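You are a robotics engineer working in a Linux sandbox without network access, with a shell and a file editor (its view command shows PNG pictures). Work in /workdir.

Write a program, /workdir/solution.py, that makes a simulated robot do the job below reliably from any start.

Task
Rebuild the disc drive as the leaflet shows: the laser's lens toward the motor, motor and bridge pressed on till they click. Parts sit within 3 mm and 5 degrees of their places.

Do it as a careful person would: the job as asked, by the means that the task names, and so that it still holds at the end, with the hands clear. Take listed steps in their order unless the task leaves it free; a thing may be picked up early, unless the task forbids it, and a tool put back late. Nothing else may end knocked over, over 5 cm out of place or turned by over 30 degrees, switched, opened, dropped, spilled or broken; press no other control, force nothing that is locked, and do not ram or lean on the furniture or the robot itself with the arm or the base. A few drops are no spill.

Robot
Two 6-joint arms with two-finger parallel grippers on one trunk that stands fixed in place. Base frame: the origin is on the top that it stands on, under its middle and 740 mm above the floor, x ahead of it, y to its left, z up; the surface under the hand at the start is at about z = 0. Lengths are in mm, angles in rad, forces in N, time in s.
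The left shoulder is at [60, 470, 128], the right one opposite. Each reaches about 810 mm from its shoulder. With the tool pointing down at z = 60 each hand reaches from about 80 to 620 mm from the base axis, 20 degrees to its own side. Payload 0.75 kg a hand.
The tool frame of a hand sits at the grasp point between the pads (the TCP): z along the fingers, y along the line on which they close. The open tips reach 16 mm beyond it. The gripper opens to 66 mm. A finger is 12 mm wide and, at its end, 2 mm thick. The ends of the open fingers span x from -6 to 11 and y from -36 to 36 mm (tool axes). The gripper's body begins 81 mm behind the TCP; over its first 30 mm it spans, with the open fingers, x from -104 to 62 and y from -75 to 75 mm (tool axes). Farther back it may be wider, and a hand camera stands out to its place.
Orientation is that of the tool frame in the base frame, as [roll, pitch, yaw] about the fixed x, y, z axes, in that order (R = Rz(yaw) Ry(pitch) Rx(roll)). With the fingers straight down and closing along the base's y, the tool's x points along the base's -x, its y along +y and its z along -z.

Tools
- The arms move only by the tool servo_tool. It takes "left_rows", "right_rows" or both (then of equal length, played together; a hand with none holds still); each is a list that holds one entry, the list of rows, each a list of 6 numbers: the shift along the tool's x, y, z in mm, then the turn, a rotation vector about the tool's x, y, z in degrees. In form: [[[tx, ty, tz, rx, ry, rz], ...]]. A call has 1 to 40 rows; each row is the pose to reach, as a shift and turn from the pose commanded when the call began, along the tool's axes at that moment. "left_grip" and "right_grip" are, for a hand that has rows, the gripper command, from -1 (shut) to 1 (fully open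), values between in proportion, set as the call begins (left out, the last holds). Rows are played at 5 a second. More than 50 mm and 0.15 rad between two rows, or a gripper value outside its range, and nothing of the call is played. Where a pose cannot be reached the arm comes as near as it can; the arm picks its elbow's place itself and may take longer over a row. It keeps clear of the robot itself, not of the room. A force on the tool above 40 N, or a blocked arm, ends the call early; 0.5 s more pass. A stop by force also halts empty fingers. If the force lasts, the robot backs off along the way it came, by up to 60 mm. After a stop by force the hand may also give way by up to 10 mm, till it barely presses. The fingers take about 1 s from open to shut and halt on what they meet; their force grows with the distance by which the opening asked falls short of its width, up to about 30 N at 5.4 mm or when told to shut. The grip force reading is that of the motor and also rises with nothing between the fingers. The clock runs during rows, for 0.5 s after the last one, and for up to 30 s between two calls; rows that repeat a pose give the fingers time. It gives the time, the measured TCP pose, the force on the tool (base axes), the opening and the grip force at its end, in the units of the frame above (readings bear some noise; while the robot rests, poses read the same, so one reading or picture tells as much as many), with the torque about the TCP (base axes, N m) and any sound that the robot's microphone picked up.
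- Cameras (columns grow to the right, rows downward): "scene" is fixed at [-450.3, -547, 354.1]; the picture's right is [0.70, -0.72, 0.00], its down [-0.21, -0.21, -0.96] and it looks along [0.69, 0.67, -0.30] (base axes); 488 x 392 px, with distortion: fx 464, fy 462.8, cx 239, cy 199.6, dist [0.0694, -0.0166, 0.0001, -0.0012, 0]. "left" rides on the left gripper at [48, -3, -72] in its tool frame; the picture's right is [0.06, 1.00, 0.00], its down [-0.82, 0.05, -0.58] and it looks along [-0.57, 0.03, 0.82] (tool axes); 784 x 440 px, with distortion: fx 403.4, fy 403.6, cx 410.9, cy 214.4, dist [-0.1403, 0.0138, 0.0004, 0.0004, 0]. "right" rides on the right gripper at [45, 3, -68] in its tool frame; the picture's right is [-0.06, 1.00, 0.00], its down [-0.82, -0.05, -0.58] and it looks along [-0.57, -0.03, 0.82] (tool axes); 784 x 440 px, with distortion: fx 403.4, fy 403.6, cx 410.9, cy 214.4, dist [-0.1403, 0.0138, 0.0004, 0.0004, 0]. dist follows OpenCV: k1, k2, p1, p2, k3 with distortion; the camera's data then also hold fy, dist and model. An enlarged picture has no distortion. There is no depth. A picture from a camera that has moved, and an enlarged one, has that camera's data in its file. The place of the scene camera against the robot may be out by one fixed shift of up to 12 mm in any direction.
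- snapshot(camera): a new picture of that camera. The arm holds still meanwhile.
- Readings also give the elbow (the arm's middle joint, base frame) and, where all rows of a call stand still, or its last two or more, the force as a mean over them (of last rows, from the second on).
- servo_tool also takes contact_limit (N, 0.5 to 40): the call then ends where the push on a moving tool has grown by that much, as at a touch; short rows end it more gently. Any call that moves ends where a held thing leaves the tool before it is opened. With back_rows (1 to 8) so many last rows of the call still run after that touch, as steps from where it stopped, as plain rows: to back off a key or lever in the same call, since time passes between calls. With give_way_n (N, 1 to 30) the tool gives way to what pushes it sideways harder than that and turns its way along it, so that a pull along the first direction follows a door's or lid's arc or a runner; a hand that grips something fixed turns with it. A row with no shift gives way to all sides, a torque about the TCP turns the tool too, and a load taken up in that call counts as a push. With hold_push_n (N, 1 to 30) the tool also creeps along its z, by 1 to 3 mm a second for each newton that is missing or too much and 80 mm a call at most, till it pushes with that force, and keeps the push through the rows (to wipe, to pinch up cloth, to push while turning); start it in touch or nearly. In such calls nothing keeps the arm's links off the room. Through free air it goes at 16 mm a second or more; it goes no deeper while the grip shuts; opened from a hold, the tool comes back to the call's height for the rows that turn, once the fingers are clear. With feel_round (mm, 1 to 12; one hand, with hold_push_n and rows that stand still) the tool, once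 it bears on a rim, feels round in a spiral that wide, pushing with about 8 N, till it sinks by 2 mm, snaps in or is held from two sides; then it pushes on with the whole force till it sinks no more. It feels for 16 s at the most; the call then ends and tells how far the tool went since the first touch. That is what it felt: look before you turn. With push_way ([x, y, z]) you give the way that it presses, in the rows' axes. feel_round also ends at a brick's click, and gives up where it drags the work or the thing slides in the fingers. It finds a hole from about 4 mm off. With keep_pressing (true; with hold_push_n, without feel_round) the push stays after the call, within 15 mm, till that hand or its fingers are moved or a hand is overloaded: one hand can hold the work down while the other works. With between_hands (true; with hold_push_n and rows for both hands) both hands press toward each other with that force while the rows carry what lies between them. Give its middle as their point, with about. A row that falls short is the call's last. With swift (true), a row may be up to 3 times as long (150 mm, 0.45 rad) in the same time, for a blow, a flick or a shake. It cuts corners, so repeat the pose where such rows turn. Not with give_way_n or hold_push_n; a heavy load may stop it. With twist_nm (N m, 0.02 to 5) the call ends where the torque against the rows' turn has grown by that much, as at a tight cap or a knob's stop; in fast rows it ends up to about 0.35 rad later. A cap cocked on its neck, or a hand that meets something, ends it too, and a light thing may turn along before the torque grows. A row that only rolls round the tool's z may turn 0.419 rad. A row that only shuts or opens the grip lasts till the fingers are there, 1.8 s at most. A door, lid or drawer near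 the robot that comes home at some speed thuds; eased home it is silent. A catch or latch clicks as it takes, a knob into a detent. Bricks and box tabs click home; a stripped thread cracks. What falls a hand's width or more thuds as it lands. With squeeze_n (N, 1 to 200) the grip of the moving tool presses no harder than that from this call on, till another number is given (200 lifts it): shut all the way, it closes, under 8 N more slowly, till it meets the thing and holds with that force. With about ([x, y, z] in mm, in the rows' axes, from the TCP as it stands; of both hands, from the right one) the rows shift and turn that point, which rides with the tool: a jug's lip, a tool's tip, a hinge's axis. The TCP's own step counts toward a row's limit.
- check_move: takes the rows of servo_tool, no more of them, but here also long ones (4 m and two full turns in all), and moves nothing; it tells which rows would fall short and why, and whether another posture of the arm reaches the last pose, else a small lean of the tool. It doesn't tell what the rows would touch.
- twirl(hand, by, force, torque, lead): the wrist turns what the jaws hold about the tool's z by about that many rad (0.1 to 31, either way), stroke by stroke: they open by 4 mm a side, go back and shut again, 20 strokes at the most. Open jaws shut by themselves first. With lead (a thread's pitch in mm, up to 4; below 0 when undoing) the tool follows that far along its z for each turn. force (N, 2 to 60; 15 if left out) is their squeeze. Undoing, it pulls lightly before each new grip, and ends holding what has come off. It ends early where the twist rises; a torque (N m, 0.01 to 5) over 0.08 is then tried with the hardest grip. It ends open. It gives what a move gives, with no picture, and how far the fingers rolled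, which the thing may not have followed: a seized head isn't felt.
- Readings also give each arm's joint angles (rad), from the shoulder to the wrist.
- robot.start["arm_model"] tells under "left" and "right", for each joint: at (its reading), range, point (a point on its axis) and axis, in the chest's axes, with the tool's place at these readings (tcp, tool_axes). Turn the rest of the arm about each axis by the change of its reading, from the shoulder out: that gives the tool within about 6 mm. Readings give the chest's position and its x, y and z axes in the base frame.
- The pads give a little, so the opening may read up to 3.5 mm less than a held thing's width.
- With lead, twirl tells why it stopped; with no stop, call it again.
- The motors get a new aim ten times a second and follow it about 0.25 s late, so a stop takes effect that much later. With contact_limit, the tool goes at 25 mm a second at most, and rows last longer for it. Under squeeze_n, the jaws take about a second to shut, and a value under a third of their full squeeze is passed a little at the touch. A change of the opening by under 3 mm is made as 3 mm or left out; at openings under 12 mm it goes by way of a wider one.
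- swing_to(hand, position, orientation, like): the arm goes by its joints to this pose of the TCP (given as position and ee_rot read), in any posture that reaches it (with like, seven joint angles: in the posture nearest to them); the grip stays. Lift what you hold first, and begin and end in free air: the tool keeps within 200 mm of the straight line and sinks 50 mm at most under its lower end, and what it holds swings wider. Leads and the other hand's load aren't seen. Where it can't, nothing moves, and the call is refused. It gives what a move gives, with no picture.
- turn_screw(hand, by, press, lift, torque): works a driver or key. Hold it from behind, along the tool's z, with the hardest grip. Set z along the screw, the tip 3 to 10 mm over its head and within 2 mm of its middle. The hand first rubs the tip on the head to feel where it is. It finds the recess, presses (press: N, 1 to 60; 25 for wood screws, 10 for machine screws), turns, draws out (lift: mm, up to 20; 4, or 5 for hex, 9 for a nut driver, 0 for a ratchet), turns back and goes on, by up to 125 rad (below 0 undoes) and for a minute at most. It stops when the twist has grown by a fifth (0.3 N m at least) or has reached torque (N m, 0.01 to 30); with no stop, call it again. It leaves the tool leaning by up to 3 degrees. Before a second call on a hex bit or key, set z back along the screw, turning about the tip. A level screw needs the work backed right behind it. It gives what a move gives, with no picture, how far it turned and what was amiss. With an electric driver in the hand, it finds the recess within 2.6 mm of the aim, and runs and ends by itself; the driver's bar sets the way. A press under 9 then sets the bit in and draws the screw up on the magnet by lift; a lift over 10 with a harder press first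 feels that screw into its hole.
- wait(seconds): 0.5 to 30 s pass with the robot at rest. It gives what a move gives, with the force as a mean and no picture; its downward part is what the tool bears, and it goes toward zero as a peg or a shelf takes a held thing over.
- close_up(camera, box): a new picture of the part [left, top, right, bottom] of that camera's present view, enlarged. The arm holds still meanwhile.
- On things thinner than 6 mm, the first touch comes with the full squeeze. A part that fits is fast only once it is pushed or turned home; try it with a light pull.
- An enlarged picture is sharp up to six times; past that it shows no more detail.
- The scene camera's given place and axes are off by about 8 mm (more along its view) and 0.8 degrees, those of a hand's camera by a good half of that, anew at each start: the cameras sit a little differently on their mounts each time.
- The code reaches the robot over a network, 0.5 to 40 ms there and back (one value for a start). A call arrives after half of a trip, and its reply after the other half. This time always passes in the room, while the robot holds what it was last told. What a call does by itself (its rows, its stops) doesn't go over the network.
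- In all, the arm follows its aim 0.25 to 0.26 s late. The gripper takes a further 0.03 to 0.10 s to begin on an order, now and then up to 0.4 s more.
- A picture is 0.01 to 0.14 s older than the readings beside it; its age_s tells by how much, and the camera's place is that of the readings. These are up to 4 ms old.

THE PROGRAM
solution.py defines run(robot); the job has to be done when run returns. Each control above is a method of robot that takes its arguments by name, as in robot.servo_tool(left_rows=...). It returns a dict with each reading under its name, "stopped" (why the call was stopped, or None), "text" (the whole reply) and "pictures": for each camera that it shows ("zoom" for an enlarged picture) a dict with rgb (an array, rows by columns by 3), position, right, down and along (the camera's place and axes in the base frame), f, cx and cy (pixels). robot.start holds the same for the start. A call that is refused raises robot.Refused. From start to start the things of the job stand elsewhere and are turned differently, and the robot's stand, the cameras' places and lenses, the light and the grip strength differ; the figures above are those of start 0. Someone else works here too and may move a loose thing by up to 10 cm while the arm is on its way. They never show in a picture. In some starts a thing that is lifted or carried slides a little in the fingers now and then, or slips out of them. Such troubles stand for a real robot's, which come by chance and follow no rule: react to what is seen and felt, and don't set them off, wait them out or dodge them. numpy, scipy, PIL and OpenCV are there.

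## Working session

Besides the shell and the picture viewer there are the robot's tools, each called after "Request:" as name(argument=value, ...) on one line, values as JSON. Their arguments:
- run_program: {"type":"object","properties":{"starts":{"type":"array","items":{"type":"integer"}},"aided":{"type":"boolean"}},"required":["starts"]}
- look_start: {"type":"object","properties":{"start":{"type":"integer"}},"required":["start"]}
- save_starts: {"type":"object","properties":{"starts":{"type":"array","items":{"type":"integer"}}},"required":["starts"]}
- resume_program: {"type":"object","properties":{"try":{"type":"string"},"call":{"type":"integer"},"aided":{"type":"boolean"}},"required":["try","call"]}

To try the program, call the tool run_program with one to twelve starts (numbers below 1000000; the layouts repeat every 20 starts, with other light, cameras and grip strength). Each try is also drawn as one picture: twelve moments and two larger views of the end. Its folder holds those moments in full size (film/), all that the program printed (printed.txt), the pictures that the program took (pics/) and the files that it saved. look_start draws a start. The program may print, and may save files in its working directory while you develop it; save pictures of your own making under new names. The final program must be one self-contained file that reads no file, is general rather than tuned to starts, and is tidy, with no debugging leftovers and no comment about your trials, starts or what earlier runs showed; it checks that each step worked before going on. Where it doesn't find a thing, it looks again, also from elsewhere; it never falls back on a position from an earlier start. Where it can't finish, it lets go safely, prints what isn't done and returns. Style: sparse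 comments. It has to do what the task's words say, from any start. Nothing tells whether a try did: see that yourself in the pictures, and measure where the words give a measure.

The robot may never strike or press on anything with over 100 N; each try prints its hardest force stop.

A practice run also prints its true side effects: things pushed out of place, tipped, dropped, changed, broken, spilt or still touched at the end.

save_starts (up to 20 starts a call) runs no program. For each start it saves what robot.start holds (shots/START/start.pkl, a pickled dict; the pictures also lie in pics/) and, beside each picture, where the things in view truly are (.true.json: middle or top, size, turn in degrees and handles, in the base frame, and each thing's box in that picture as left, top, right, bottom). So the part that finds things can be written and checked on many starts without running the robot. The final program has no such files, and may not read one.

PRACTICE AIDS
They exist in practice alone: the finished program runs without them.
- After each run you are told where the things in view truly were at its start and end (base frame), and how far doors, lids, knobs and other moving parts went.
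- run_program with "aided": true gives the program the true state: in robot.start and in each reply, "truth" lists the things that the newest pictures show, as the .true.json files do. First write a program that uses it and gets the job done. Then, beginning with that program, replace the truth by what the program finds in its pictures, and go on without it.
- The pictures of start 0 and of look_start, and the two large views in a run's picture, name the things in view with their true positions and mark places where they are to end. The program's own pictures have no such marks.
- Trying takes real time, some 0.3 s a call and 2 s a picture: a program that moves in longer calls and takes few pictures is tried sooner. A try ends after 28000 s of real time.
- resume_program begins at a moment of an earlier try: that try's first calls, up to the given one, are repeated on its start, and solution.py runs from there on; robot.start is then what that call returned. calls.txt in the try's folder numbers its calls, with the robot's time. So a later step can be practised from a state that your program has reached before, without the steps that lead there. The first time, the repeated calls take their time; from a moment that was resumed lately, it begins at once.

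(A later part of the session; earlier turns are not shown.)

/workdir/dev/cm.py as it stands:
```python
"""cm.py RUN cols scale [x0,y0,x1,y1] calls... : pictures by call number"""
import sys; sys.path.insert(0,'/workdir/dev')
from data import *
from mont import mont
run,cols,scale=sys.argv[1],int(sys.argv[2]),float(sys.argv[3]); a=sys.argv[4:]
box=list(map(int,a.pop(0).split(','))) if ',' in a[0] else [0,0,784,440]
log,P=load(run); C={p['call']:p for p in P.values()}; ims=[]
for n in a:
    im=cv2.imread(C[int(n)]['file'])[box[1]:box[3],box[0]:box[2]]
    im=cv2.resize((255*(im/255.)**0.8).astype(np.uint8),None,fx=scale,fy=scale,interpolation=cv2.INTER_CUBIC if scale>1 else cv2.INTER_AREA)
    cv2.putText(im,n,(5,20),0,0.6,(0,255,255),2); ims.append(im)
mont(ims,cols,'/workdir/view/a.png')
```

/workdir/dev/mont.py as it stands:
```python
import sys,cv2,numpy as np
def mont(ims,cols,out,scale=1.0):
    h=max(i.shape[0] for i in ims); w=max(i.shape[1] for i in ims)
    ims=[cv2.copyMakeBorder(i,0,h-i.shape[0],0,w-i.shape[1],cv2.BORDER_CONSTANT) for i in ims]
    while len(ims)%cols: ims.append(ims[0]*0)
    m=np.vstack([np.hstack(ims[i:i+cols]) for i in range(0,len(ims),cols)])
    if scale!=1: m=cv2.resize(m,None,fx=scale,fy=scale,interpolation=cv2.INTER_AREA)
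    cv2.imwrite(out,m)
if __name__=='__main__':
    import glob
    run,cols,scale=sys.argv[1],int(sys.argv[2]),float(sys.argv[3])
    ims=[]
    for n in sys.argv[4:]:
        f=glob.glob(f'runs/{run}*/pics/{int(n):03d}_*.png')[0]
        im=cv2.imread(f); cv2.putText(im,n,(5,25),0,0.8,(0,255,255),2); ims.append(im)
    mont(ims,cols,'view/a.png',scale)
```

Request:
run_program(starts=[140,142,145,147,148,149,150,153,154,156,157,158])

```text
start 140: the program ran to its end; ended at 1417 s after 770 calls; force stops 0; side effects: none; picture: runs/019_start140/film.png
truly, at the start (base frame, mm): rubber damper middle [259.0, -247.0, 14.0], turned 83.0 degrees; rubber damper middle [132.0, -186.0, 14.0], turned 75.0 degrees; rubber damper middle [32.0, -327.0, 6.0], turned -173.0 degrees; laser deck middle [175.0, 258.0, 22.0], turned -90.0 degrees; laser block middle [164.0, -288.0, 16.0], turned 39.0 degrees; large gear middle [324.0, -106.0, 17.0], turned -45.0 degrees; small gear middle [335.0, -244.0, 17.0], turned 28.0 degrees; disc clamp middle [182.0, 341.0, 19.0], turned 160.0 degrees; spindle motor middle [217.0, -131.0, 18.0], turned -120.0 degrees; clamp bridge middle [310.0, 248.0, 22.0], turned -90.0 degrees; drive chassis middle [225.0, 28.0, 34.0], turned -90.0 degrees; drive board middle [225.0, 28.0, 8.0], turned -90.0 degrees; drive leaflet middle [492.0, 28.0, 133.0], turned -90.0 degrees
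truly, at the end (base frame, mm): rubber damper middle [177.0, 29.0, 17.0], turned -61.0 degrees; rubber damper middle [274.0, 29.0, 17.0], turned -101.0 degrees; laser deck middle [225.0, 50.0, 28.0], turned -90.0 degrees; laser block middle [250.0, 50.0, 34.0], turned -90.0 degrees; large gear middle [179.0, -18.0, 20.0], turned -67.0 degrees; small gear middle [210.0, -19.0, 20.0], turned 53.0 degrees; disc clamp middle [205.0, 49.0, 59.0], turned -170.0 degrees; spindle motor middle [205.0, 50.0, 37.0], turned -107.0 degrees; clamp bridge middle [205.0, 27.0, 56.0], turned -90.0 degrees; yellow cloth middle [299.0, -464.0, 26.0], its own corners [[300.0, -482.0, 1.0], [291.0, -358.0, 1.0], [277.0, -543.0, 15.0], [320.0, -577.0, 1.0]], 20% lying open; red power plug middle [240.0, -650.0, 7.0], turned -90.0 degrees; drive leaflet middle [492.0, 28.0, 133.0], turned -90.0 degrees; drive board middle [225.0, 28.0, 8.0], turned -90.0 degrees; drive chassis middle [225.0, 27.0, 34.0], turned -90.0 degrees
238 INJECTED drop of damper [   1. -224.   67.]
238 trouble: the damper left the fingers
264 INJECTED drop of damper [  42. -241.   67.]
264 trouble: the damper left the fingers
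404 INJECTED drop of deck [ 5. 20. 88.]
404 trouble: the deck left the fingers
451 trouble: no deck was found
478 trouble: the deck left the fingers
770 the drive is rebuilt
770 calls 771 pics 131 real 3695 cpu 702 began 89792

start 142: the program ran to its end; ended at 702 s after 487 calls; force stops 0; side effects: none; picture: runs/019_start142/film.png
truly, at the start (base frame, mm): rubber damper middle [277.0, -227.0, 14.0], turned 87.0 degrees; rubber damper middle [279.0, -299.0, 14.0], turned -10.0 degrees; rubber damper middle [34.0, -181.0, 6.0], turned -155.0 degrees; rubber damper middle [94.0, -266.0, 14.0], turned 46.0 degrees; laser deck middle [175.0, 258.0, 22.0], turned -90.0 degrees; laser block middle [209.0, -131.0, 16.0], turned 41.0 degrees; large gear middle [311.0, -167.0, 17.0], turned -90.0 degrees; small gear middle [272.0, -264.0, 17.0], turned 176.0 degrees; disc clamp middle [220.0, 153.0, 19.0], turned -48.0 degrees; spindle motor middle [318.0, -220.0, 18.0], turned 172.0 degrees; clamp bridge middle [310.0, 248.0, 22.0], turned -90.0 degrees; drive leaflet middle [492.0, 28.0, 133.0], turned -90.0 degrees; drive chassis middle [225.0, 28.0, 34.0], turned -90.0 degrees; drive board middle [225.0, 28.0, 8.0], turned -90.0 degrees; yellow cloth middle [299.0, -463.0, 26.0], its own corners [[300.0, -481.0, 1.0], [291.0, -358.0, 1.0], [277.0, -543.0, 15.0], [320.0, -577.0, 1.0]], 20% lying open
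truly, at the end (base frame, mm): rubber damper middle [177.0, 30.0, 17.0], turned -145.0 degrees; laser deck middle [224.0, 50.0, 28.0], turned -90.0 degrees; laser block middle [249.0, 51.0, 34.0], turned -90.0 degrees; large gear middle [178.0, -17.0, 20.0], turned -116.0 degrees; disc clamp middle [204.0, 50.0, 59.0], turned 9.0 degrees; clamp bridge middle [204.0, 28.0, 56.0], turned -90.0 degrees; yellow cloth middle [299.0, -463.0, 26.0], its own corners [[300.0, -481.0, 1.0], [291.0, -358.0, 1.0], [277.0, -543.0, 15.0], [320.0, -577.0, 1.0]], 20% lying open; red power plug middle [240.0, -650.0, 7.0], turned -90.0 degrees; drive leaflet middle [492.0, 28.0, 133.0], turned -90.0 degrees; drive chassis middle [224.0, 28.0, 34.0], turned -90.0 degrees; drive board middle [225.0, 28.0, 8.0], turned -90.0 degrees
28 trouble: the damper is not where it was seen
72 INJECTED drop of damper [-46.  41.  76.]
72 trouble: the damper left the fingers
190 INJECTED drop of damper [ -2. 159. 107.]
190 trouble: the damper left the fingers
286 INJECTED drop of small gear [  49. -267.  106.]
286 trouble: the small gear left the fingers
487 the drive is rebuilt
487 calls 488 pics 91 real 1938 cpu 174 began 89767

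start 145: the program ran to its end; ended at 643 s after 440 calls; force stops 0; side effects: none; picture: runs/019_start145/film.png
truly, at the start (base frame, mm): rubber damper middle [206.0, -180.0, 14.0], turned -67.0 degrees; rubber damper middle [355.0, -267.0, 14.0], turned 23.0 degrees; rubber damper middle [96.0, -231.0, 14.0], turned 92.0 degrees; rubber damper middle [38.0, -242.0, 6.0], turned -176.0 degrees; laser deck middle [175.0, 258.0, 22.0], turned -90.0 degrees; laser block middle [315.0, -291.0, 16.0], turned -52.0 degrees; large gear middle [352.0, 36.0, 17.0], turned -152.0 degrees; small gear middle [136.0, -107.0, 17.0], turned 137.0 degrees; disc clamp middle [98.0, 159.0, 19.0], turned -45.0 degrees; spindle motor middle [88.0, -132.0, 18.0], turned -177.0 degrees; clamp bridge middle [310.0, 248.0, 22.0], turned -90.0 degrees; drive chassis middle [225.0, 28.0, 34.0], turned -90.0 degrees; drive board middle [225.0, 28.0, 8.0], turned -90.0 degrees; drive leaflet middle [493.0, 106.0, 133.0], turned -90.0 degrees
truly, at the end (base frame, mm): rubber damper middle [177.0, 29.0, 17.0], turned 73.0 degrees; rubber damper middle [273.0, 30.0, 17.0], turned -168.0 degrees; laser deck middle [225.0, 49.0, 28.0], turned -90.0 degrees; laser block middle [250.0, 50.0, 34.0], turned -90.0 degrees; large gear middle [179.0, -19.0, 20.0], turned -160.0 degrees; small gear middle [209.0, -18.0, 20.0], turned 141.0 degrees; disc clamp middle [205.0, 50.0, 59.0], turned -7.0 degrees; spindle motor middle [205.0, 49.0, 37.0], turned 146.0 degrees; clamp bridge middle [205.0, 27.0, 56.0], turned -90.0 degrees; yellow cloth middle [299.0, -464.0, 26.0], its own corners [[300.0, -482.0, 1.0], [291.0, -358.0, 1.0], [277.0, -543.0, 15.0], [320.0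, -577.0, 1.0]], 20% lying open; drive leaflet middle [493.0, 106.0, 133.0], turned -90.0 degrees; red power plug middle [240.0, -650.0, 7.0], turned -90.0 degrees; drive board middle [225.0, 28.0, 8.0], turned -90.0 degrees; drive chassis middle [225.0, 27.0, 34.0], turned -90.0 degrees
79 INJECTED drop of damper [-27. -21. 128.]
79 trouble: the damper left the fingers
304 INJECTED drop of motor [  -8. -184.  125.]
304 trouble: the motor left the fingers
323 INJECTED drop of motor [ -39. -199.   64.]
323 trouble: the motor left the fingers
440 the drive is rebuilt
440 calls 441 pics 78 real 1736 cpu 165 began 89792

start 147: the program ran to its end; ended at 914 s after 571 calls; force stops 0; side effects: none; picture: runs/019_start147/film.png
truly, at the start (base frame, mm): rubber damper middle [370.0, -240.0, 14.0], turned -180.0 degrees; rubber damper middle [160.0, -295.0, 14.0], turned 17.0 degrees; rubber damper middle [103.0, -204.0, 14.0], turned 163.0 degrees; rubber damper middle [115.0, -301.0, 14.0], turned -161.0 degrees; laser deck middle [175.0, 258.0, 22.0], turned -90.0 degrees; laser block middle [69.0, -131.0, 14.0], turned -141.0 degrees; large gear middle [329.0, -154.0, 17.0], turned 144.0 degrees; small gear middle [336.0, -245.0, 17.0], turned 110.0 degrees; disc clamp middle [373.0, 309.0, 19.0], turned -94.0 degrees; spindle motor middle [299.0, -320.0, 15.0], turned 156.0 degrees; clamp bridge middle [310.0, 248.0, 22.0], turned -90.0 degrees; drive leaflet middle [496.0, -43.0, 133.0], turned -91.0 degrees; drive chassis middle [225.0, 28.0, 34.0], turned -90.0 degrees; drive board middle [225.0, 28.0, 8.0], turned -90.0 degrees; yellow cloth middle [299.0, -463.0, 26.0], its own corners [[300.0, -481.0, 1.0], [291.0, -358.0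, 1.0], [277.0, -543.0, 15.0], [320.0, -577.0, 1.0]], 20% lying open
truly, at the end (base frame, mm): rubber damper middle [176.0, 29.0, 17.0], turned -179.0 degrees; rubber damper middle [273.0, 29.0, 17.0], turned -165.0 degrees; laser deck middle [224.0, 50.0, 28.0], turned -90.0 degrees; laser block middle [250.0, 50.0, 34.0], turned -90.0 degrees; large gear middle [179.0, -18.0, 20.0], turned 125.0 degrees; small gear middle [209.0, -18.0, 20.0], turned 153.0 degrees; disc clamp middle [206.0, 50.0, 59.0], turned -80.0 degrees; spindle motor middle [204.0, 50.0, 37.0], turned 139.0 degrees; clamp bridge middle [205.0, 28.0, 56.0], turned -90.0 degrees; yellow cloth middle [299.0, -463.0, 25.0], its own corners [[300.0, -481.0, 1.0], [291.0, -358.0, 1.0], [275.0, -542.0, 15.0], [320.0, -577.0, 1.0]], 20% lying open; red power plug middle [240.0, -650.0, 7.0], turned -90.0 degrees; drive board middle [225.0, 28.0, 8.0], turned -90.0 degrees; drive chassis middle [225.0, 28.0, 34.0], turned -90.0 degrees; drive leaflet middle [497.0, -43.0, 133.0], turned -91.0 degrees
53 INJECTED drop of damper [  9.  -5. 106.]
53 trouble: the damper left the fingers
379 INJECTED drop of laser block [-157. -158.  143.]
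379 trouble: the laser block left the fingers
500 INJECTED drop of bridge [ 37.  70. 105.]
500 trouble: the bridge left the fingers
571 the drive is rebuilt
571 calls 572 pics 106 real 2452 cpu 279 began 89769

start 148: the program ran to its end; ended at 1391 s after 623 calls; force stops 0; side effects: none; picture: runs/019_start148/film.png
truly, at the start (base frame, mm): rubber damper middle [312.0, -309.0, 14.0], turned -80.0 degrees; rubber damper middle [166.0, -106.0, 6.0], turned 125.0 degrees; rubber damper middle [69.0, -216.0, 6.0], turned 66.0 degrees; rubber damper middle [248.0, -274.0, 14.0], turned 85.0 degrees; laser deck middle [275.0, 258.0, 22.0], turned -90.0 degrees; laser block middle [427.0, -293.0, 16.0], turned -23.0 degrees; large gear middle [430.0, -179.0, 17.0], turned -166.0 degrees; small gear middle [323.0, -243.0, 17.0], turned -144.0 degrees; disc clamp middle [302.0, 332.0, 19.0], turned 54.0 degrees; spindle motor middle [366.0, -255.0, 18.0], turned 1.0 degrees; clamp bridge middle [410.0, 248.0, 22.0], turned -90.0 degrees; drive chassis middle [325.0, 28.0, 34.0], turned -90.0 degrees; drive board middle [325.0, 28.0, 8.0], turned -90.0 degrees; drive leaflet middle [592.0, 28.0, 133.0], turned -90.0 degrees
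truly, at the end (base frame, mm): rubber damper middle [277.0, 30.0, 17.0], turned -68.0 degrees; rubber damper middle [373.0, 70.0, 17.0], turned 143.0 degrees; rubber damper middle [373.0, 30.0, 17.0], turned 53.0 degrees; rubber damper middle [276.0, 70.0, 17.0], turned 97.0 degrees; laser deck middle [275.0, 258.0, 22.0], turned -90.0 degrees; laser block middle [427.0, -293.0, 16.0], turned -23.0 degrees; large gear middle [430.0, -179.0, 17.0], turned -166.0 degrees; small gear middle [306.0, -35.0, 21.0], turned 157.0 degrees; disc clamp middle [302.0, 332.0, 19.0], turned 54.0 degrees; spindle motor middle [366.0, -255.0, 18.0], turned 1.0 degrees; clamp bridge middle [410.0, 248.0, 22.0], turned -90.0 degrees; yellow cloth middle [399.0, -463.0, 26.0], its own corners [[400.0, -481.0, 1.0], [391.0, -358.0, 1.0], [377.0, -543.0, 15.0], [420.0, -577.0, 1.0]], 20% lying open; red power plug middle [340.0, -650.0, 7.0], turned -90.0 degrees; drive chassis middle [325.0, 28.0, 34.0], turned -90.0 degrees; drive board middle [325.0, 28.0, 8.0], turned -90.0 degrees; drive leaflet middle [592.0, 28.0, 133.0], turned -90.0 degrees
111 INJECTED drop of damper [46. -3. 68.]
111 trouble: the damper left the fingers
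225 INJECTED drop of small gear [-10. -44.  64.]
225 trouble: the small gear left the fingers
258 trouble: the small gear is not where it was seen
285 trouble: the small gear is not where it was seen
334 trouble: no small gear was found
378 trouble: no small gear was found
401 trouble: the small gear is not where it was seen
448 trouble: no small gear was found
511 trouble: the small gear is not where it was seen
565 trouble: the small gear is not where it was seen
621 trouble: the small gear is not where it was seen
623 not fitted: small gear, large gear, deck, motor, laser block, bridge, disc clamp
623 calls 624 pics 133 real 3059 cpu 621 began 89793

start 149: the program ran to its end; ended at 1849 s after 809 calls; force stops 0; side effects: none; picture: runs/019_start149/film.png
truly, at the start (base frame, mm): rubber damper middle [198.0, -214.0, 14.0], turned -11.0 degrees; rubber damper middle [356.0, -303.0, 14.0], turned 21.0 degrees; rubber damper middle [218.0, -247.0, 14.0], turned -91.0 degrees; rubber damper middle [200.0, -379.0, 6.0], turned 174.0 degrees; laser deck middle [275.0, 208.0, 22.0], turned -90.0 degrees; laser block middle [432.0, -300.0, 16.0], turned 162.0 degrees; large gear middle [439.0, 64.0, 17.0], turned -9.0 degrees; small gear middle [333.0, -339.0, 17.0], turned 109.0 degrees; disc clamp middle [472.0, 231.0, 19.0], turned 161.0 degrees; spindle motor middle [262.0, -146.0, 18.0], turned 145.0 degrees; clamp bridge middle [410.0, 198.0, 22.0], turned -90.0 degrees; drive chassis middle [325.0, -22.0, 34.0], turned -90.0 degrees; drive board middle [325.0, -22.0, 8.0], turned -90.0 degrees; drive leaflet middle [592.0, -22.0, 133.0], turned -90.0 degrees; yellow cloth middle [399.0, -513.0, 26.0], its own corners [[400.0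, -531.0, 1.0], [391.0, -408.0, 1.0], [377.0, -593.0, 15.0], [420.0, -627.0, 1.0]], 20% lying open
truly, at the end (base frame, mm): rubber damper middle [374.0, -19.0, 17.0], turned 12.0 degrees; rubber damper middle [278.0, -19.0, 17.0], turned 172.0 degrees; laser deck middle [325.0, 1.0, 28.0], turned -91.0 degrees; laser block middle [350.0, 1.0, 34.0], turned -91.0 degrees; large gear middle [279.0, -67.0, 20.0], turned -54.0 degrees; disc clamp middle [306.0, 1.0, 59.0], turned 129.0 degrees; clamp bridge middle [305.0, -21.0, 56.0], turned -90.0 degrees; yellow cloth middle [399.0, -513.0, 26.0], its own corners [[400.0, -531.0, 1.0], [391.0, -408.0, 1.0], [377.0, -593.0, 15.0], [420.0, -627.0, 1.0]], 20% lying open; red power plug middle [340.0, -700.0, 7.0], turned -90.0 degrees; drive chassis middle [325.0, -21.0, 34.0], turned -90.0 degrees; drive board middle [325.0, -22.0, 8.0], turned -90.0 degrees
250 INJECTED drop of large gear [ 15.  -6. 106.]
250 trouble: the large gear left the fingers
304 trouble: the large gear is not where it was seen
319 trouble: the large gear is not where it was seen
352 trouble: the large gear is not where it was seen
379 trouble: the large gear is not where it was seen
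404 trouble: the large gear is not where it was seen
416 trouble: the large gear is not where it was seen
465 trouble: the large gear is not where it was seen
509 trouble: no large gear was found
712 INJECTED drop of disc clamp [ 41.  75. 106.]
712 trouble: the disc clamp left the fingers
733 INJECTED drop of disc clamp [-16.  21.  98.]
733 trouble: the disc clamp left the fingers
809 the drive is rebuilt
809 calls 810 pics 180 real 4334 cpu 955 began 89746

start 150: the program ran to its end; ended at 708 s after 467 calls; force stops 0; side effects: none; picture: runs/019_start150/film.png
truly, at the start (base frame, mm): rubber damper middle [222.0, -248.0, 14.0], turned -113.0 degrees; rubber damper middle [220.0, -213.0, 14.0], turned 49.0 degrees; rubber damper middle [147.0, -270.0, 14.0], turned -36.0 degrees; rubber damper middle [176.0, -361.0, 14.0], turned -76.0 degrees; laser deck middle [225.0, 208.0, 22.0], turned -90.0 degrees; laser block middle [356.0, -374.0, 12.0], turned 9.0 degrees; large gear middle [385.0, -117.0, 17.0], turned -169.0 degrees; small gear middle [292.0, -303.0, 17.0], turned 160.0 degrees; disc clamp middle [127.0, 200.0, 19.0], turned -77.0 degrees; spindle motor middle [299.0, -381.0, 13.0], turned -178.0 degrees; clamp bridge middle [360.0, 198.0, 22.0], turned -90.0 degrees; drive chassis middle [275.0, -22.0, 34.0], turned -90.0 degrees; drive board middle [275.0, -22.0, 8.0], turned -90.0 degrees; drive leaflet middle [542.0, -13.0, 133.0], turned -89.0 degrees; yellow cloth middle [349.0, -513.0, 26.0], its own corners [[350.0, -531.0, 1.0], [341.0, -408.0, 1.0], [327.0, -593.0, 15.0], [370.0, -627.0, 1.0]], 20% lying open
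truly, at the end (base frame, mm): rubber damper middle [226.0, -20.0, 17.0], turned -70.0 degrees; laser deck middle [274.0, 0.0, 28.0], turned -90.0 degrees; laser block middle [299.0, 1.0, 34.0], turned -90.0 degrees; large gear middle [229.0, -67.0, 20.0], turned 173.0 degrees; disc clamp middle [256.0, 0.0, 59.0], turned -8.0 degrees; clamp bridge middle [255.0, -22.0, 56.0], turned -90.0 degrees; yellow cloth middle [349.0, -513.0, 25.0], its own corners [[350.0, -531.0, 1.0], [341.0, -408.0, 1.0], [326.0, -592.0, 15.0], [370.0, -627.0, 1.0]], 20% lying open; red power plug middle [290.0, -700.0, 7.0], turned -90.0 degrees; drive board middle [275.0, -22.0, 8.0], turned -90.0 degrees; drive chassis middle [275.0, -22.0, 34.0], turned -90.0 degrees; drive leaflet middle [546.0, -12.0, 133.0], turned -88.0 degrees
276 INJECTED drop of motor [   1. -204.   61.]
276 trouble: the motor left the fingers
349 INJECTED drop of laser block [33.  3. 84.]
349 trouble: the laser block left the fingers
405 INJECTED drop of bridge [ 18.  46. 106.]
405 trouble: the bridge left the fingers
467 the drive is rebuilt
467 calls 468 pics 87 real 1860 cpu 182 began 89767

start 153: the program ran to its end; ended at 29 s after 12 calls; force stops 0; side effects: none; picture: runs/019_start153/film.png
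truly, at the start (base frame, mm): rubber damper middle [251.0, -202.0, 14.0], turned -74.0 degrees; rubber damper middle [133.0, -168.0, 14.0], turned -68.0 degrees; rubber damper middle [169.0, -234.0, 14.0], turned 12.0 degrees; rubber damper middle [150.0, -322.0, 14.0], turned 146.0 degrees; laser deck middle [225.0, 208.0, 22.0], turned -90.0 degrees; laser block middle [224.0, -352.0, 16.0], turned -72.0 degrees; large gear middle [410.0, -110.0, 17.0], turned 167.0 degrees; small gear middle [321.0, -318.0, 17.0], turned 75.0 degrees; disc clamp middle [174.0, 148.0, 19.0], turned -71.0 degrees; spindle motor middle [443.0, -285.0, 13.0], turned -85.0 degrees; clamp bridge middle [360.0, 198.0, 22.0], turned -90.0 degrees; drive chassis middle [275.0, -22.0, 34.0], turned -90.0 degrees; drive board middle [275.0, -22.0, 8.0], turned -90.0 degrees; drive leaflet middle [549.0, -32.0, 133.0], turned -91.0 degrees; yellow cloth middle [349.0, -514.0, 26.0], its own corners [[350.0, -532.0, 1.0], [341.0, -408.0, 1.0], [327.0, -593.0, 15.0], [370.0, -627.0, 1.0]], 20% lying open
truly, at the end (base frame, mm): rubber damper middle [251.0, -202.0, 14.0], turned -74.0 degrees; rubber damper middle [133.0, -168.0, 14.0], turned -68.0 degrees; rubber damper middle [169.0, -234.0, 14.0], turned 12.0 degrees; rubber damper middle [150.0, -322.0, 14.0], turned 146.0 degrees; laser deck middle [225.0, 208.0, 22.0], turned -90.0 degrees; laser block middle [224.0, -352.0, 16.0], turned -72.0 degrees; large gear middle [410.0, -110.0, 17.0], turned 167.0 degrees; small gear middle [321.0, -318.0, 17.0], turned 75.0 degrees; disc clamp middle [174.0, 148.0, 19.0], turned -71.0 degrees; spindle motor middle [443.0, -285.0, 13.0], turned -85.0 degrees; clamp bridge middle [360.0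, 198.0, 22.0], turned -90.0 degrees; yellow cloth middle [349.0, -514.0, 26.0], its own corners [[350.0, -532.0, 1.0], [341.0, -408.0, 1.0], [327.0, -593.0, 15.0], [370.0, -627.0, 1.0]], 20% lying open; red power plug middle [290.0, -700.0, 7.0], turned -90.0 degrees; drive board middle [275.0, -22.0, 8.0], turned -90.0 degrees; drive chassis middle [275.0, -22.0, 34.0], turned -90.0 degrees; drive leaflet middle [549.0, -32.0, 133.0], turned -91.0 degrees
11 trouble: the chassis was not found
12 not fitted: damper, damper, damper, damper, small gear, large gear, deck, motor, laser block, bridge, disc clamp
12 calls 13 pics 5 real 72 cpu 12 began 89746

start 154: the program ran to its end; ended at 834 s after 531 calls; force stops 0; side effects: none; picture: runs/019_start154/film.png
truly, at the start (base frame, mm): rubber damper middle [164.0, 147.0, 14.0], turned 178.0 degrees; rubber damper middle [188.0, -283.0, 14.0], turned -26.0 degrees; rubber damper middle [114.0, -217.0, 14.0], turned 10.0 degrees; rubber damper middle [99.0, -260.0, 14.0], turned -36.0 degrees; laser deck middle [175.0, 258.0, 22.0], turned -90.0 degrees; laser block middle [374.0, -268.0, 16.0], turned 140.0 degrees; large gear middle [357.0, -107.0, 17.0], turned 122.0 degrees; small gear middle [217.0, -140.0, 17.0], turned 140.0 degrees; disc clamp middle [81.0, 237.0, 19.0], turned 105.0 degrees; spindle motor middle [229.0, -265.0, 18.0], turned -127.0 degrees; clamp bridge middle [310.0, 248.0, 22.0], turned -90.0 degrees; yellow cloth middle [299.0, -464.0, 26.0], its own corners [[300.0, -482.0, 1.0], [291.0, -358.0, 1.0], [277.0, -543.0, 15.0], [320.0, -577.0, 1.0]], 20% lying open; drive leaflet middle [492.0, 28.0, 133.0], turned -90.0 degrees; drive chassis middle [225.0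, 28.0, 34.0], turned -90.0 degrees; drive board middle [225.0, 28.0, 8.0], turned -90.0 degrees
truly, at the end (base frame, mm): rubber damper middle [273.0, 31.0, 17.0], turned -7.0 degrees; rubber damper middle [177.0, 70.0, 17.0], turned 8.0 degrees; rubber damper middle [177.0, 31.0, 17.0], turned -22.0 degrees; laser deck middle [225.0, 51.0, 28.0], turned -90.0 degrees; laser block middle [251.0, 52.0, 34.0], turned -90.0 degrees; large gear middle [179.0, -17.0, 20.0], turned 74.0 degrees; disc clamp middle [205.0, 51.0, 59.0], turned 167.0 degrees; clamp bridge middle [205.0, 28.0, 56.0], turned -90.0 degrees; yellow cloth middle [299.0, -464.0, 26.0], its own corners [[300.0, -482.0, 1.0], [291.0, -358.0, 1.0], [277.0, -543.0, 15.0], [320.0, -577.0, 1.0]], 20% lying open; red power plug middle [240.0, -650.0, 7.0], turned -90.0 degrees; drive leaflet middle [492.0, 28.0, 133.0], turned -90.0 degrees; drive chassis middle [225.0, 28.0, 34.0], turned -90.0 degrees; drive board middle [225.0, 28.0, 8.0], turned -90.0 degrees
322 INJECTED drop of deck [  3.  43. 107.]
322 trouble: the deck left the fingers
340 INJECTED drop of deck [ -4.  65. 107.]
340 trouble: the deck left the fingers
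382 INJECTED drop of deck [  6. -87. 127.]
382 trouble: the deck left the fingers
531 the drive is rebuilt
531 calls 532 pics 97 real 2302 cpu 248 began 89769

start 156: the program ran to its end; ended at 2258 s after 730 calls; force stops 0; side effects: none; picture: runs/019_start156/film.png
truly, at the start (base frame, mm): rubber damper middle [136.0, -193.0, 14.0], turned 32.0 degrees; rubber damper middle [178.0, -157.0, 14.0], turned -168.0 degrees; rubber damper middle [127.0, -267.0, 14.0], turned 118.0 degrees; rubber damper middle [116.0, -347.0, 6.0], turned 109.0 degrees; laser deck middle [225.0, 208.0, 22.0], turned -90.0 degrees; laser block middle [306.0, -312.0, 16.0], turned 95.0 degrees; large gear middle [277.0, -191.0, 17.0], turned 101.0 degrees; small gear middle [251.0, -309.0, 17.0], turned -6.0 degrees; disc clamp middle [152.0, 132.0, 19.0], turned 50.0 degrees; spindle motor middle [364.0, -319.0, 18.0], turned -18.0 degrees; clamp bridge middle [360.0, 198.0, 22.0], turned -90.0 degrees; drive chassis middle [275.0, -22.0, 34.0], turned -90.0 degrees; drive board middle [275.0, -22.0, 8.0], turned -90.0 degrees; drive leaflet middle [541.0, 10.0, 133.0], turned -90.0 degrees; yellow cloth middle [349.0, -514.0, 26.0], its own corners [[350.0, -532.0, 1.0], [341.0, -408.0, 1.0], [327.0, -593.0, 15.0], [370.0, -627.0, 1.0]], 20% lying open
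truly, at the end (base frame, mm): rubber damper middle [227.0, 20.0, 17.0], turned 68.0 degrees; rubber damper middle [323.0, 21.0, 17.0], turned -171.0 degrees; rubber damper middle [324.0, -19.0, 17.0], turned 131.0 degrees; rubber damper middle [227.0, -19.0, 17.0], turned 96.0 degrees; laser deck middle [225.0, 208.0, 22.0], turned -90.0 degrees; laser block middle [306.0, -312.0, 16.0], turned 95.0 degrees; large gear middle [229.0, -67.0, 20.0], turned 77.0 degrees; small gear middle [260.0, -67.0, 20.0], turned -35.0 degrees; disc clamp middle [152.0, 132.0, 19.0], turned 49.0 degrees; spindle motor middle [364.0, -319.0, 18.0], turned -18.0 degrees; clamp bridge middle [360.0, 198.0, 22.0], turned -90.0 degrees; yellow cloth middle [349.0, -514.0, 26.0], its own corners [[350.0, -532.0, 1.0], [341.0, -408.0, 1.0], [327.0, -593.0, 15.0], [370.0, -627.0, 1.0]], 20% lying open; red power plug middle [290.0, -700.0, 7.0], turned -90.0 degrees; drive leaflet middle [541.0, 10.0, 133.0], turned -90.0 degrees; drive chassis middle [275.0, -21.0, 34.0], turned -90.0 degrees; drive board middle [275.0, -22.0, 8.0], turned -90.0 degrees
304 INJECTED drop of small gear [-14. -43.  83.]
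304 trouble: the small gear left the fingers
374 INJECTED drop of large gear [  -5. -126.  104.]
374 trouble: the large gear left the fingers
410 trouble: the deck is not where it was seen
458 trouble: no deck was found
466 trouble: the deck is not where it was seen
520 trouble: the deck is not where it was seen
571 trouble: the deck is not where it was seen
621 trouble: no deck was found
630 trouble: the deck is not where it was seen
676 trouble: no deck was found
684 trouble: the deck is not where it was seen
728 trouble: no deck was found
730 not fitted: deck, motor, laser block, bridge, disc clamp
730 calls 731 pics 147 real 5261 cpu 1461 began 89746

start 157: the program ran to its end; ended at 619 s after 395 calls; force stops 0; side effects: none; picture: runs/019_start157/film.png
truly, at the start (base frame, mm): rubber damper middle [221.0, -225.0, 14.0], turned 148.0 degrees; rubber damper middle [400.0, -245.0, 14.0], turned -106.0 degrees; rubber damper middle [61.0, -258.0, 6.0], turned -51.0 degrees; rubber damper middle [101.0, -286.0, 6.0], turned -133.0 degrees; laser deck middle [225.0, 208.0, 22.0], turned -90.0 degrees; laser block middle [254.0, -290.0, 16.0], turned 92.0 degrees; large gear middle [332.0, -214.0, 17.0], turned 4.0 degrees; small gear middle [320.0, -307.0, 17.0], turned -142.0 degrees; disc clamp middle [198.0, 142.0, 19.0], turned 2.0 degrees; spindle motor middle [394.0, -294.0, 18.0], turned -131.0 degrees; clamp bridge middle [360.0, 198.0, 22.0], turned -90.0 degrees; drive chassis middle [275.0, -22.0, 34.0], turned -90.0 degrees; drive leaflet middle [545.0, -20.0, 133.0], turned -90.0 degrees; drive board middle [275.0, -22.0, 8.0], turned -90.0 degrees; yellow cloth middle [349.0, -513.0, 26.0], its own corners [[350.0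, -531.0, 1.0], [341.0, -408.0, 1.0], [327.0, -593.0, 15.0], [370.0, -627.0, 1.0]], 20% lying open
truly, at the end (base frame, mm): rubber damper middle [227.0, -19.0, 17.0], turned 157.0 degrees; rubber damper middle [227.0, 21.0, 17.0], turned -44.0 degrees; laser deck middle [276.0, 1.0, 28.0], turned -90.0 degrees; laser block middle [300.0, 1.0, 34.0], turned -90.0 degrees; large gear middle [229.0, -68.0, 20.0], turned 2.0 degrees; small gear middle [259.0, -67.0, 20.0], turned -121.0 degrees; disc clamp middle [255.0, 1.0, 59.0], turned 62.0 degrees; spindle motor middle [256.0, 1.0, 37.0], turned -98.0 degrees; clamp bridge middle [255.0, -21.0, 56.0], turned -90.0 degrees; yellow cloth middle [349.0, -513.0, 26.0], its own corners [[350.0, -531.0, 1.0], [341.0, -408.0, 1.0], [327.0, -593.0, 15.0], [370.0, -627.0, 1.0]], 20% lying open; red power plug middle [290.0, -700.0, 7.0], turned -90.0 degrees; drive chassis middle [275.0, -21.0, 34.0], turned -90.0 degrees; drive board middle [275.0, -22.0, 8.0], turned -90.0 degrees; drive leaflet middle [545.0, -20.0, 133.0], turned -90.0 degrees
60 trouble: the damper is not where it was seen
395 the drive is rebuilt
395 calls 396 pics 83 real 1715 cpu 173 began 89746

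start 158: the program ran to its end; ended at 711 s after 535 calls; force stops 0; side effects: none; picture: runs/019_start158/film.png
truly, at the start (base frame, mm): rubber damper middle [364.0, -360.0, 14.0], turned 126.0 degrees; rubber damper middle [192.0, -235.0, 14.0], turned -45.0 degrees; rubber damper middle [182.0, -353.0, 14.0], turned 10.0 degrees; laser deck middle [225.0, 208.0, 22.0], turned -90.0 degrees; laser block middle [306.0, -293.0, 16.0], turned -117.0 degrees; large gear middle [315.0, -228.0, 17.0], turned -137.0 degrees; small gear middle [270.0, -369.0, 13.0], turned -13.0 degrees; disc clamp middle [294.0, 275.0, 19.0], turned 161.0 degrees; spindle motor middle [164.0, -164.0, 18.0], turned 58.0 degrees; clamp bridge middle [360.0, 198.0, 22.0], turned -90.0 degrees; drive chassis middle [275.0, -22.0, 34.0], turned -90.0 degrees; drive board middle [275.0, -22.0, 8.0], turned -90.0 degrees; drive leaflet middle [542.0, -22.0, 133.0], turned -90.0 degrees; yellow cloth middle [349.0, -514.0, 26.0], its own corners [[350.0, -532.0, 1.0], [341.0, -408.0, 1.0], [327.0, -593.0, 15.0], [370.0, -627.0, 1.0]], 20% lying open
truly, at the end (base frame, mm): rubber damper middle [226.0, -20.0, 17.0], turned 156.0 degrees; rubber damper middle [322.0, -21.0, 17.0], turned 38.0 degrees; rubber damper middle [226.0, 19.0, 17.0], turned 83.0 degrees; laser deck middle [274.0, -1.0, 28.0], turned -90.0 degrees; laser block middle [299.0, -1.0, 34.0], turned -90.0 degrees; large gear middle [228.0, -68.0, 20.0], turned -148.0 degrees; small gear middle [259.0, -68.0, 20.0], turned -38.0 degrees; disc clamp middle [255.0, 0.0, 59.0], turned -167.0 degrees; spindle motor middle [254.0, -1.0, 37.0], turned 55.0 degrees; clamp bridge middle [255.0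, -23.0, 56.0], turned -90.0 degrees; yellow cloth middle [349.0, -514.0, 26.0], its own corners [[350.0, -532.0, 1.0], [341.0, -408.0, 1.0], [327.0, -593.0, 15.0], [370.0, -627.0, 1.0]], 20% lying open; red power plug middle [290.0, -700.0, 7.0], turned -90.0 degrees; drive board middle [275.0, -22.0, 8.0], turned -90.0 degrees; drive chassis middle [275.0, -23.0, 34.0], turned -90.0 degrees; drive leaflet middle [542.0, -22.0, 133.0], turned -90.0 degrees
401 trouble: the laser block is not where it was seen
449 INJECTED drop of bridge [  0.  20. 107.]
449 trouble: the bridge left the fingers
500 INJECTED drop of disc clamp [ 21. 292. 107.]
500 trouble: the disc clamp left the fingers
535 the drive is rebuilt
535 calls 536 pics 94 real 1924 cpu 158 began 89791
```

```bash
cd /workdir && cat runs/019_start153/notes.txt | cut -c1-160; python3 dev/cm.py 019_start153 2 1.0 3 5 7 9 11 2>&1 | tail -2; ls runs/019_start153/pics
```

```text
3 fingers left 0.99 [ 52.92  -2.89 -78.66]
3 bench left 204.3 0.23 1730 [-52.  117.2 -56. ]
5 fingers left 0.98 [ 52.9   -2.81 -78.69]
5 bench left 226.6 0.16 1613 [-22.6 125.  -39.1]
7 fingers left 0.99 [ 52.93  -2.86 -78.7 ]
7 bench left 198.4 0.16 1998 [ -70.    97.5 -105.3]
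9 bench left 192.7 0.16 1594 [-26.5  99.9 -85.8]
11 bench left 235.7 0.18 1925 [-83.  134.5 -79.9]
trouble: the chassis was not found
not fitted: damper, damper, damper, damper, small gear, large gear, deck, motor, laser block, bridge, disc clamp
calls 13 pics 5 real 72 cpu 12 began 89746
000_left.json
000_left.png
000_right.json
000_right.png
000_scene.json
000_scene.png
004_left.json
004_left.png
006_left.json
006_left.png
009_left.json
009_left.png
011_left.json
011_left.png
014_left.json
014_left.png
```

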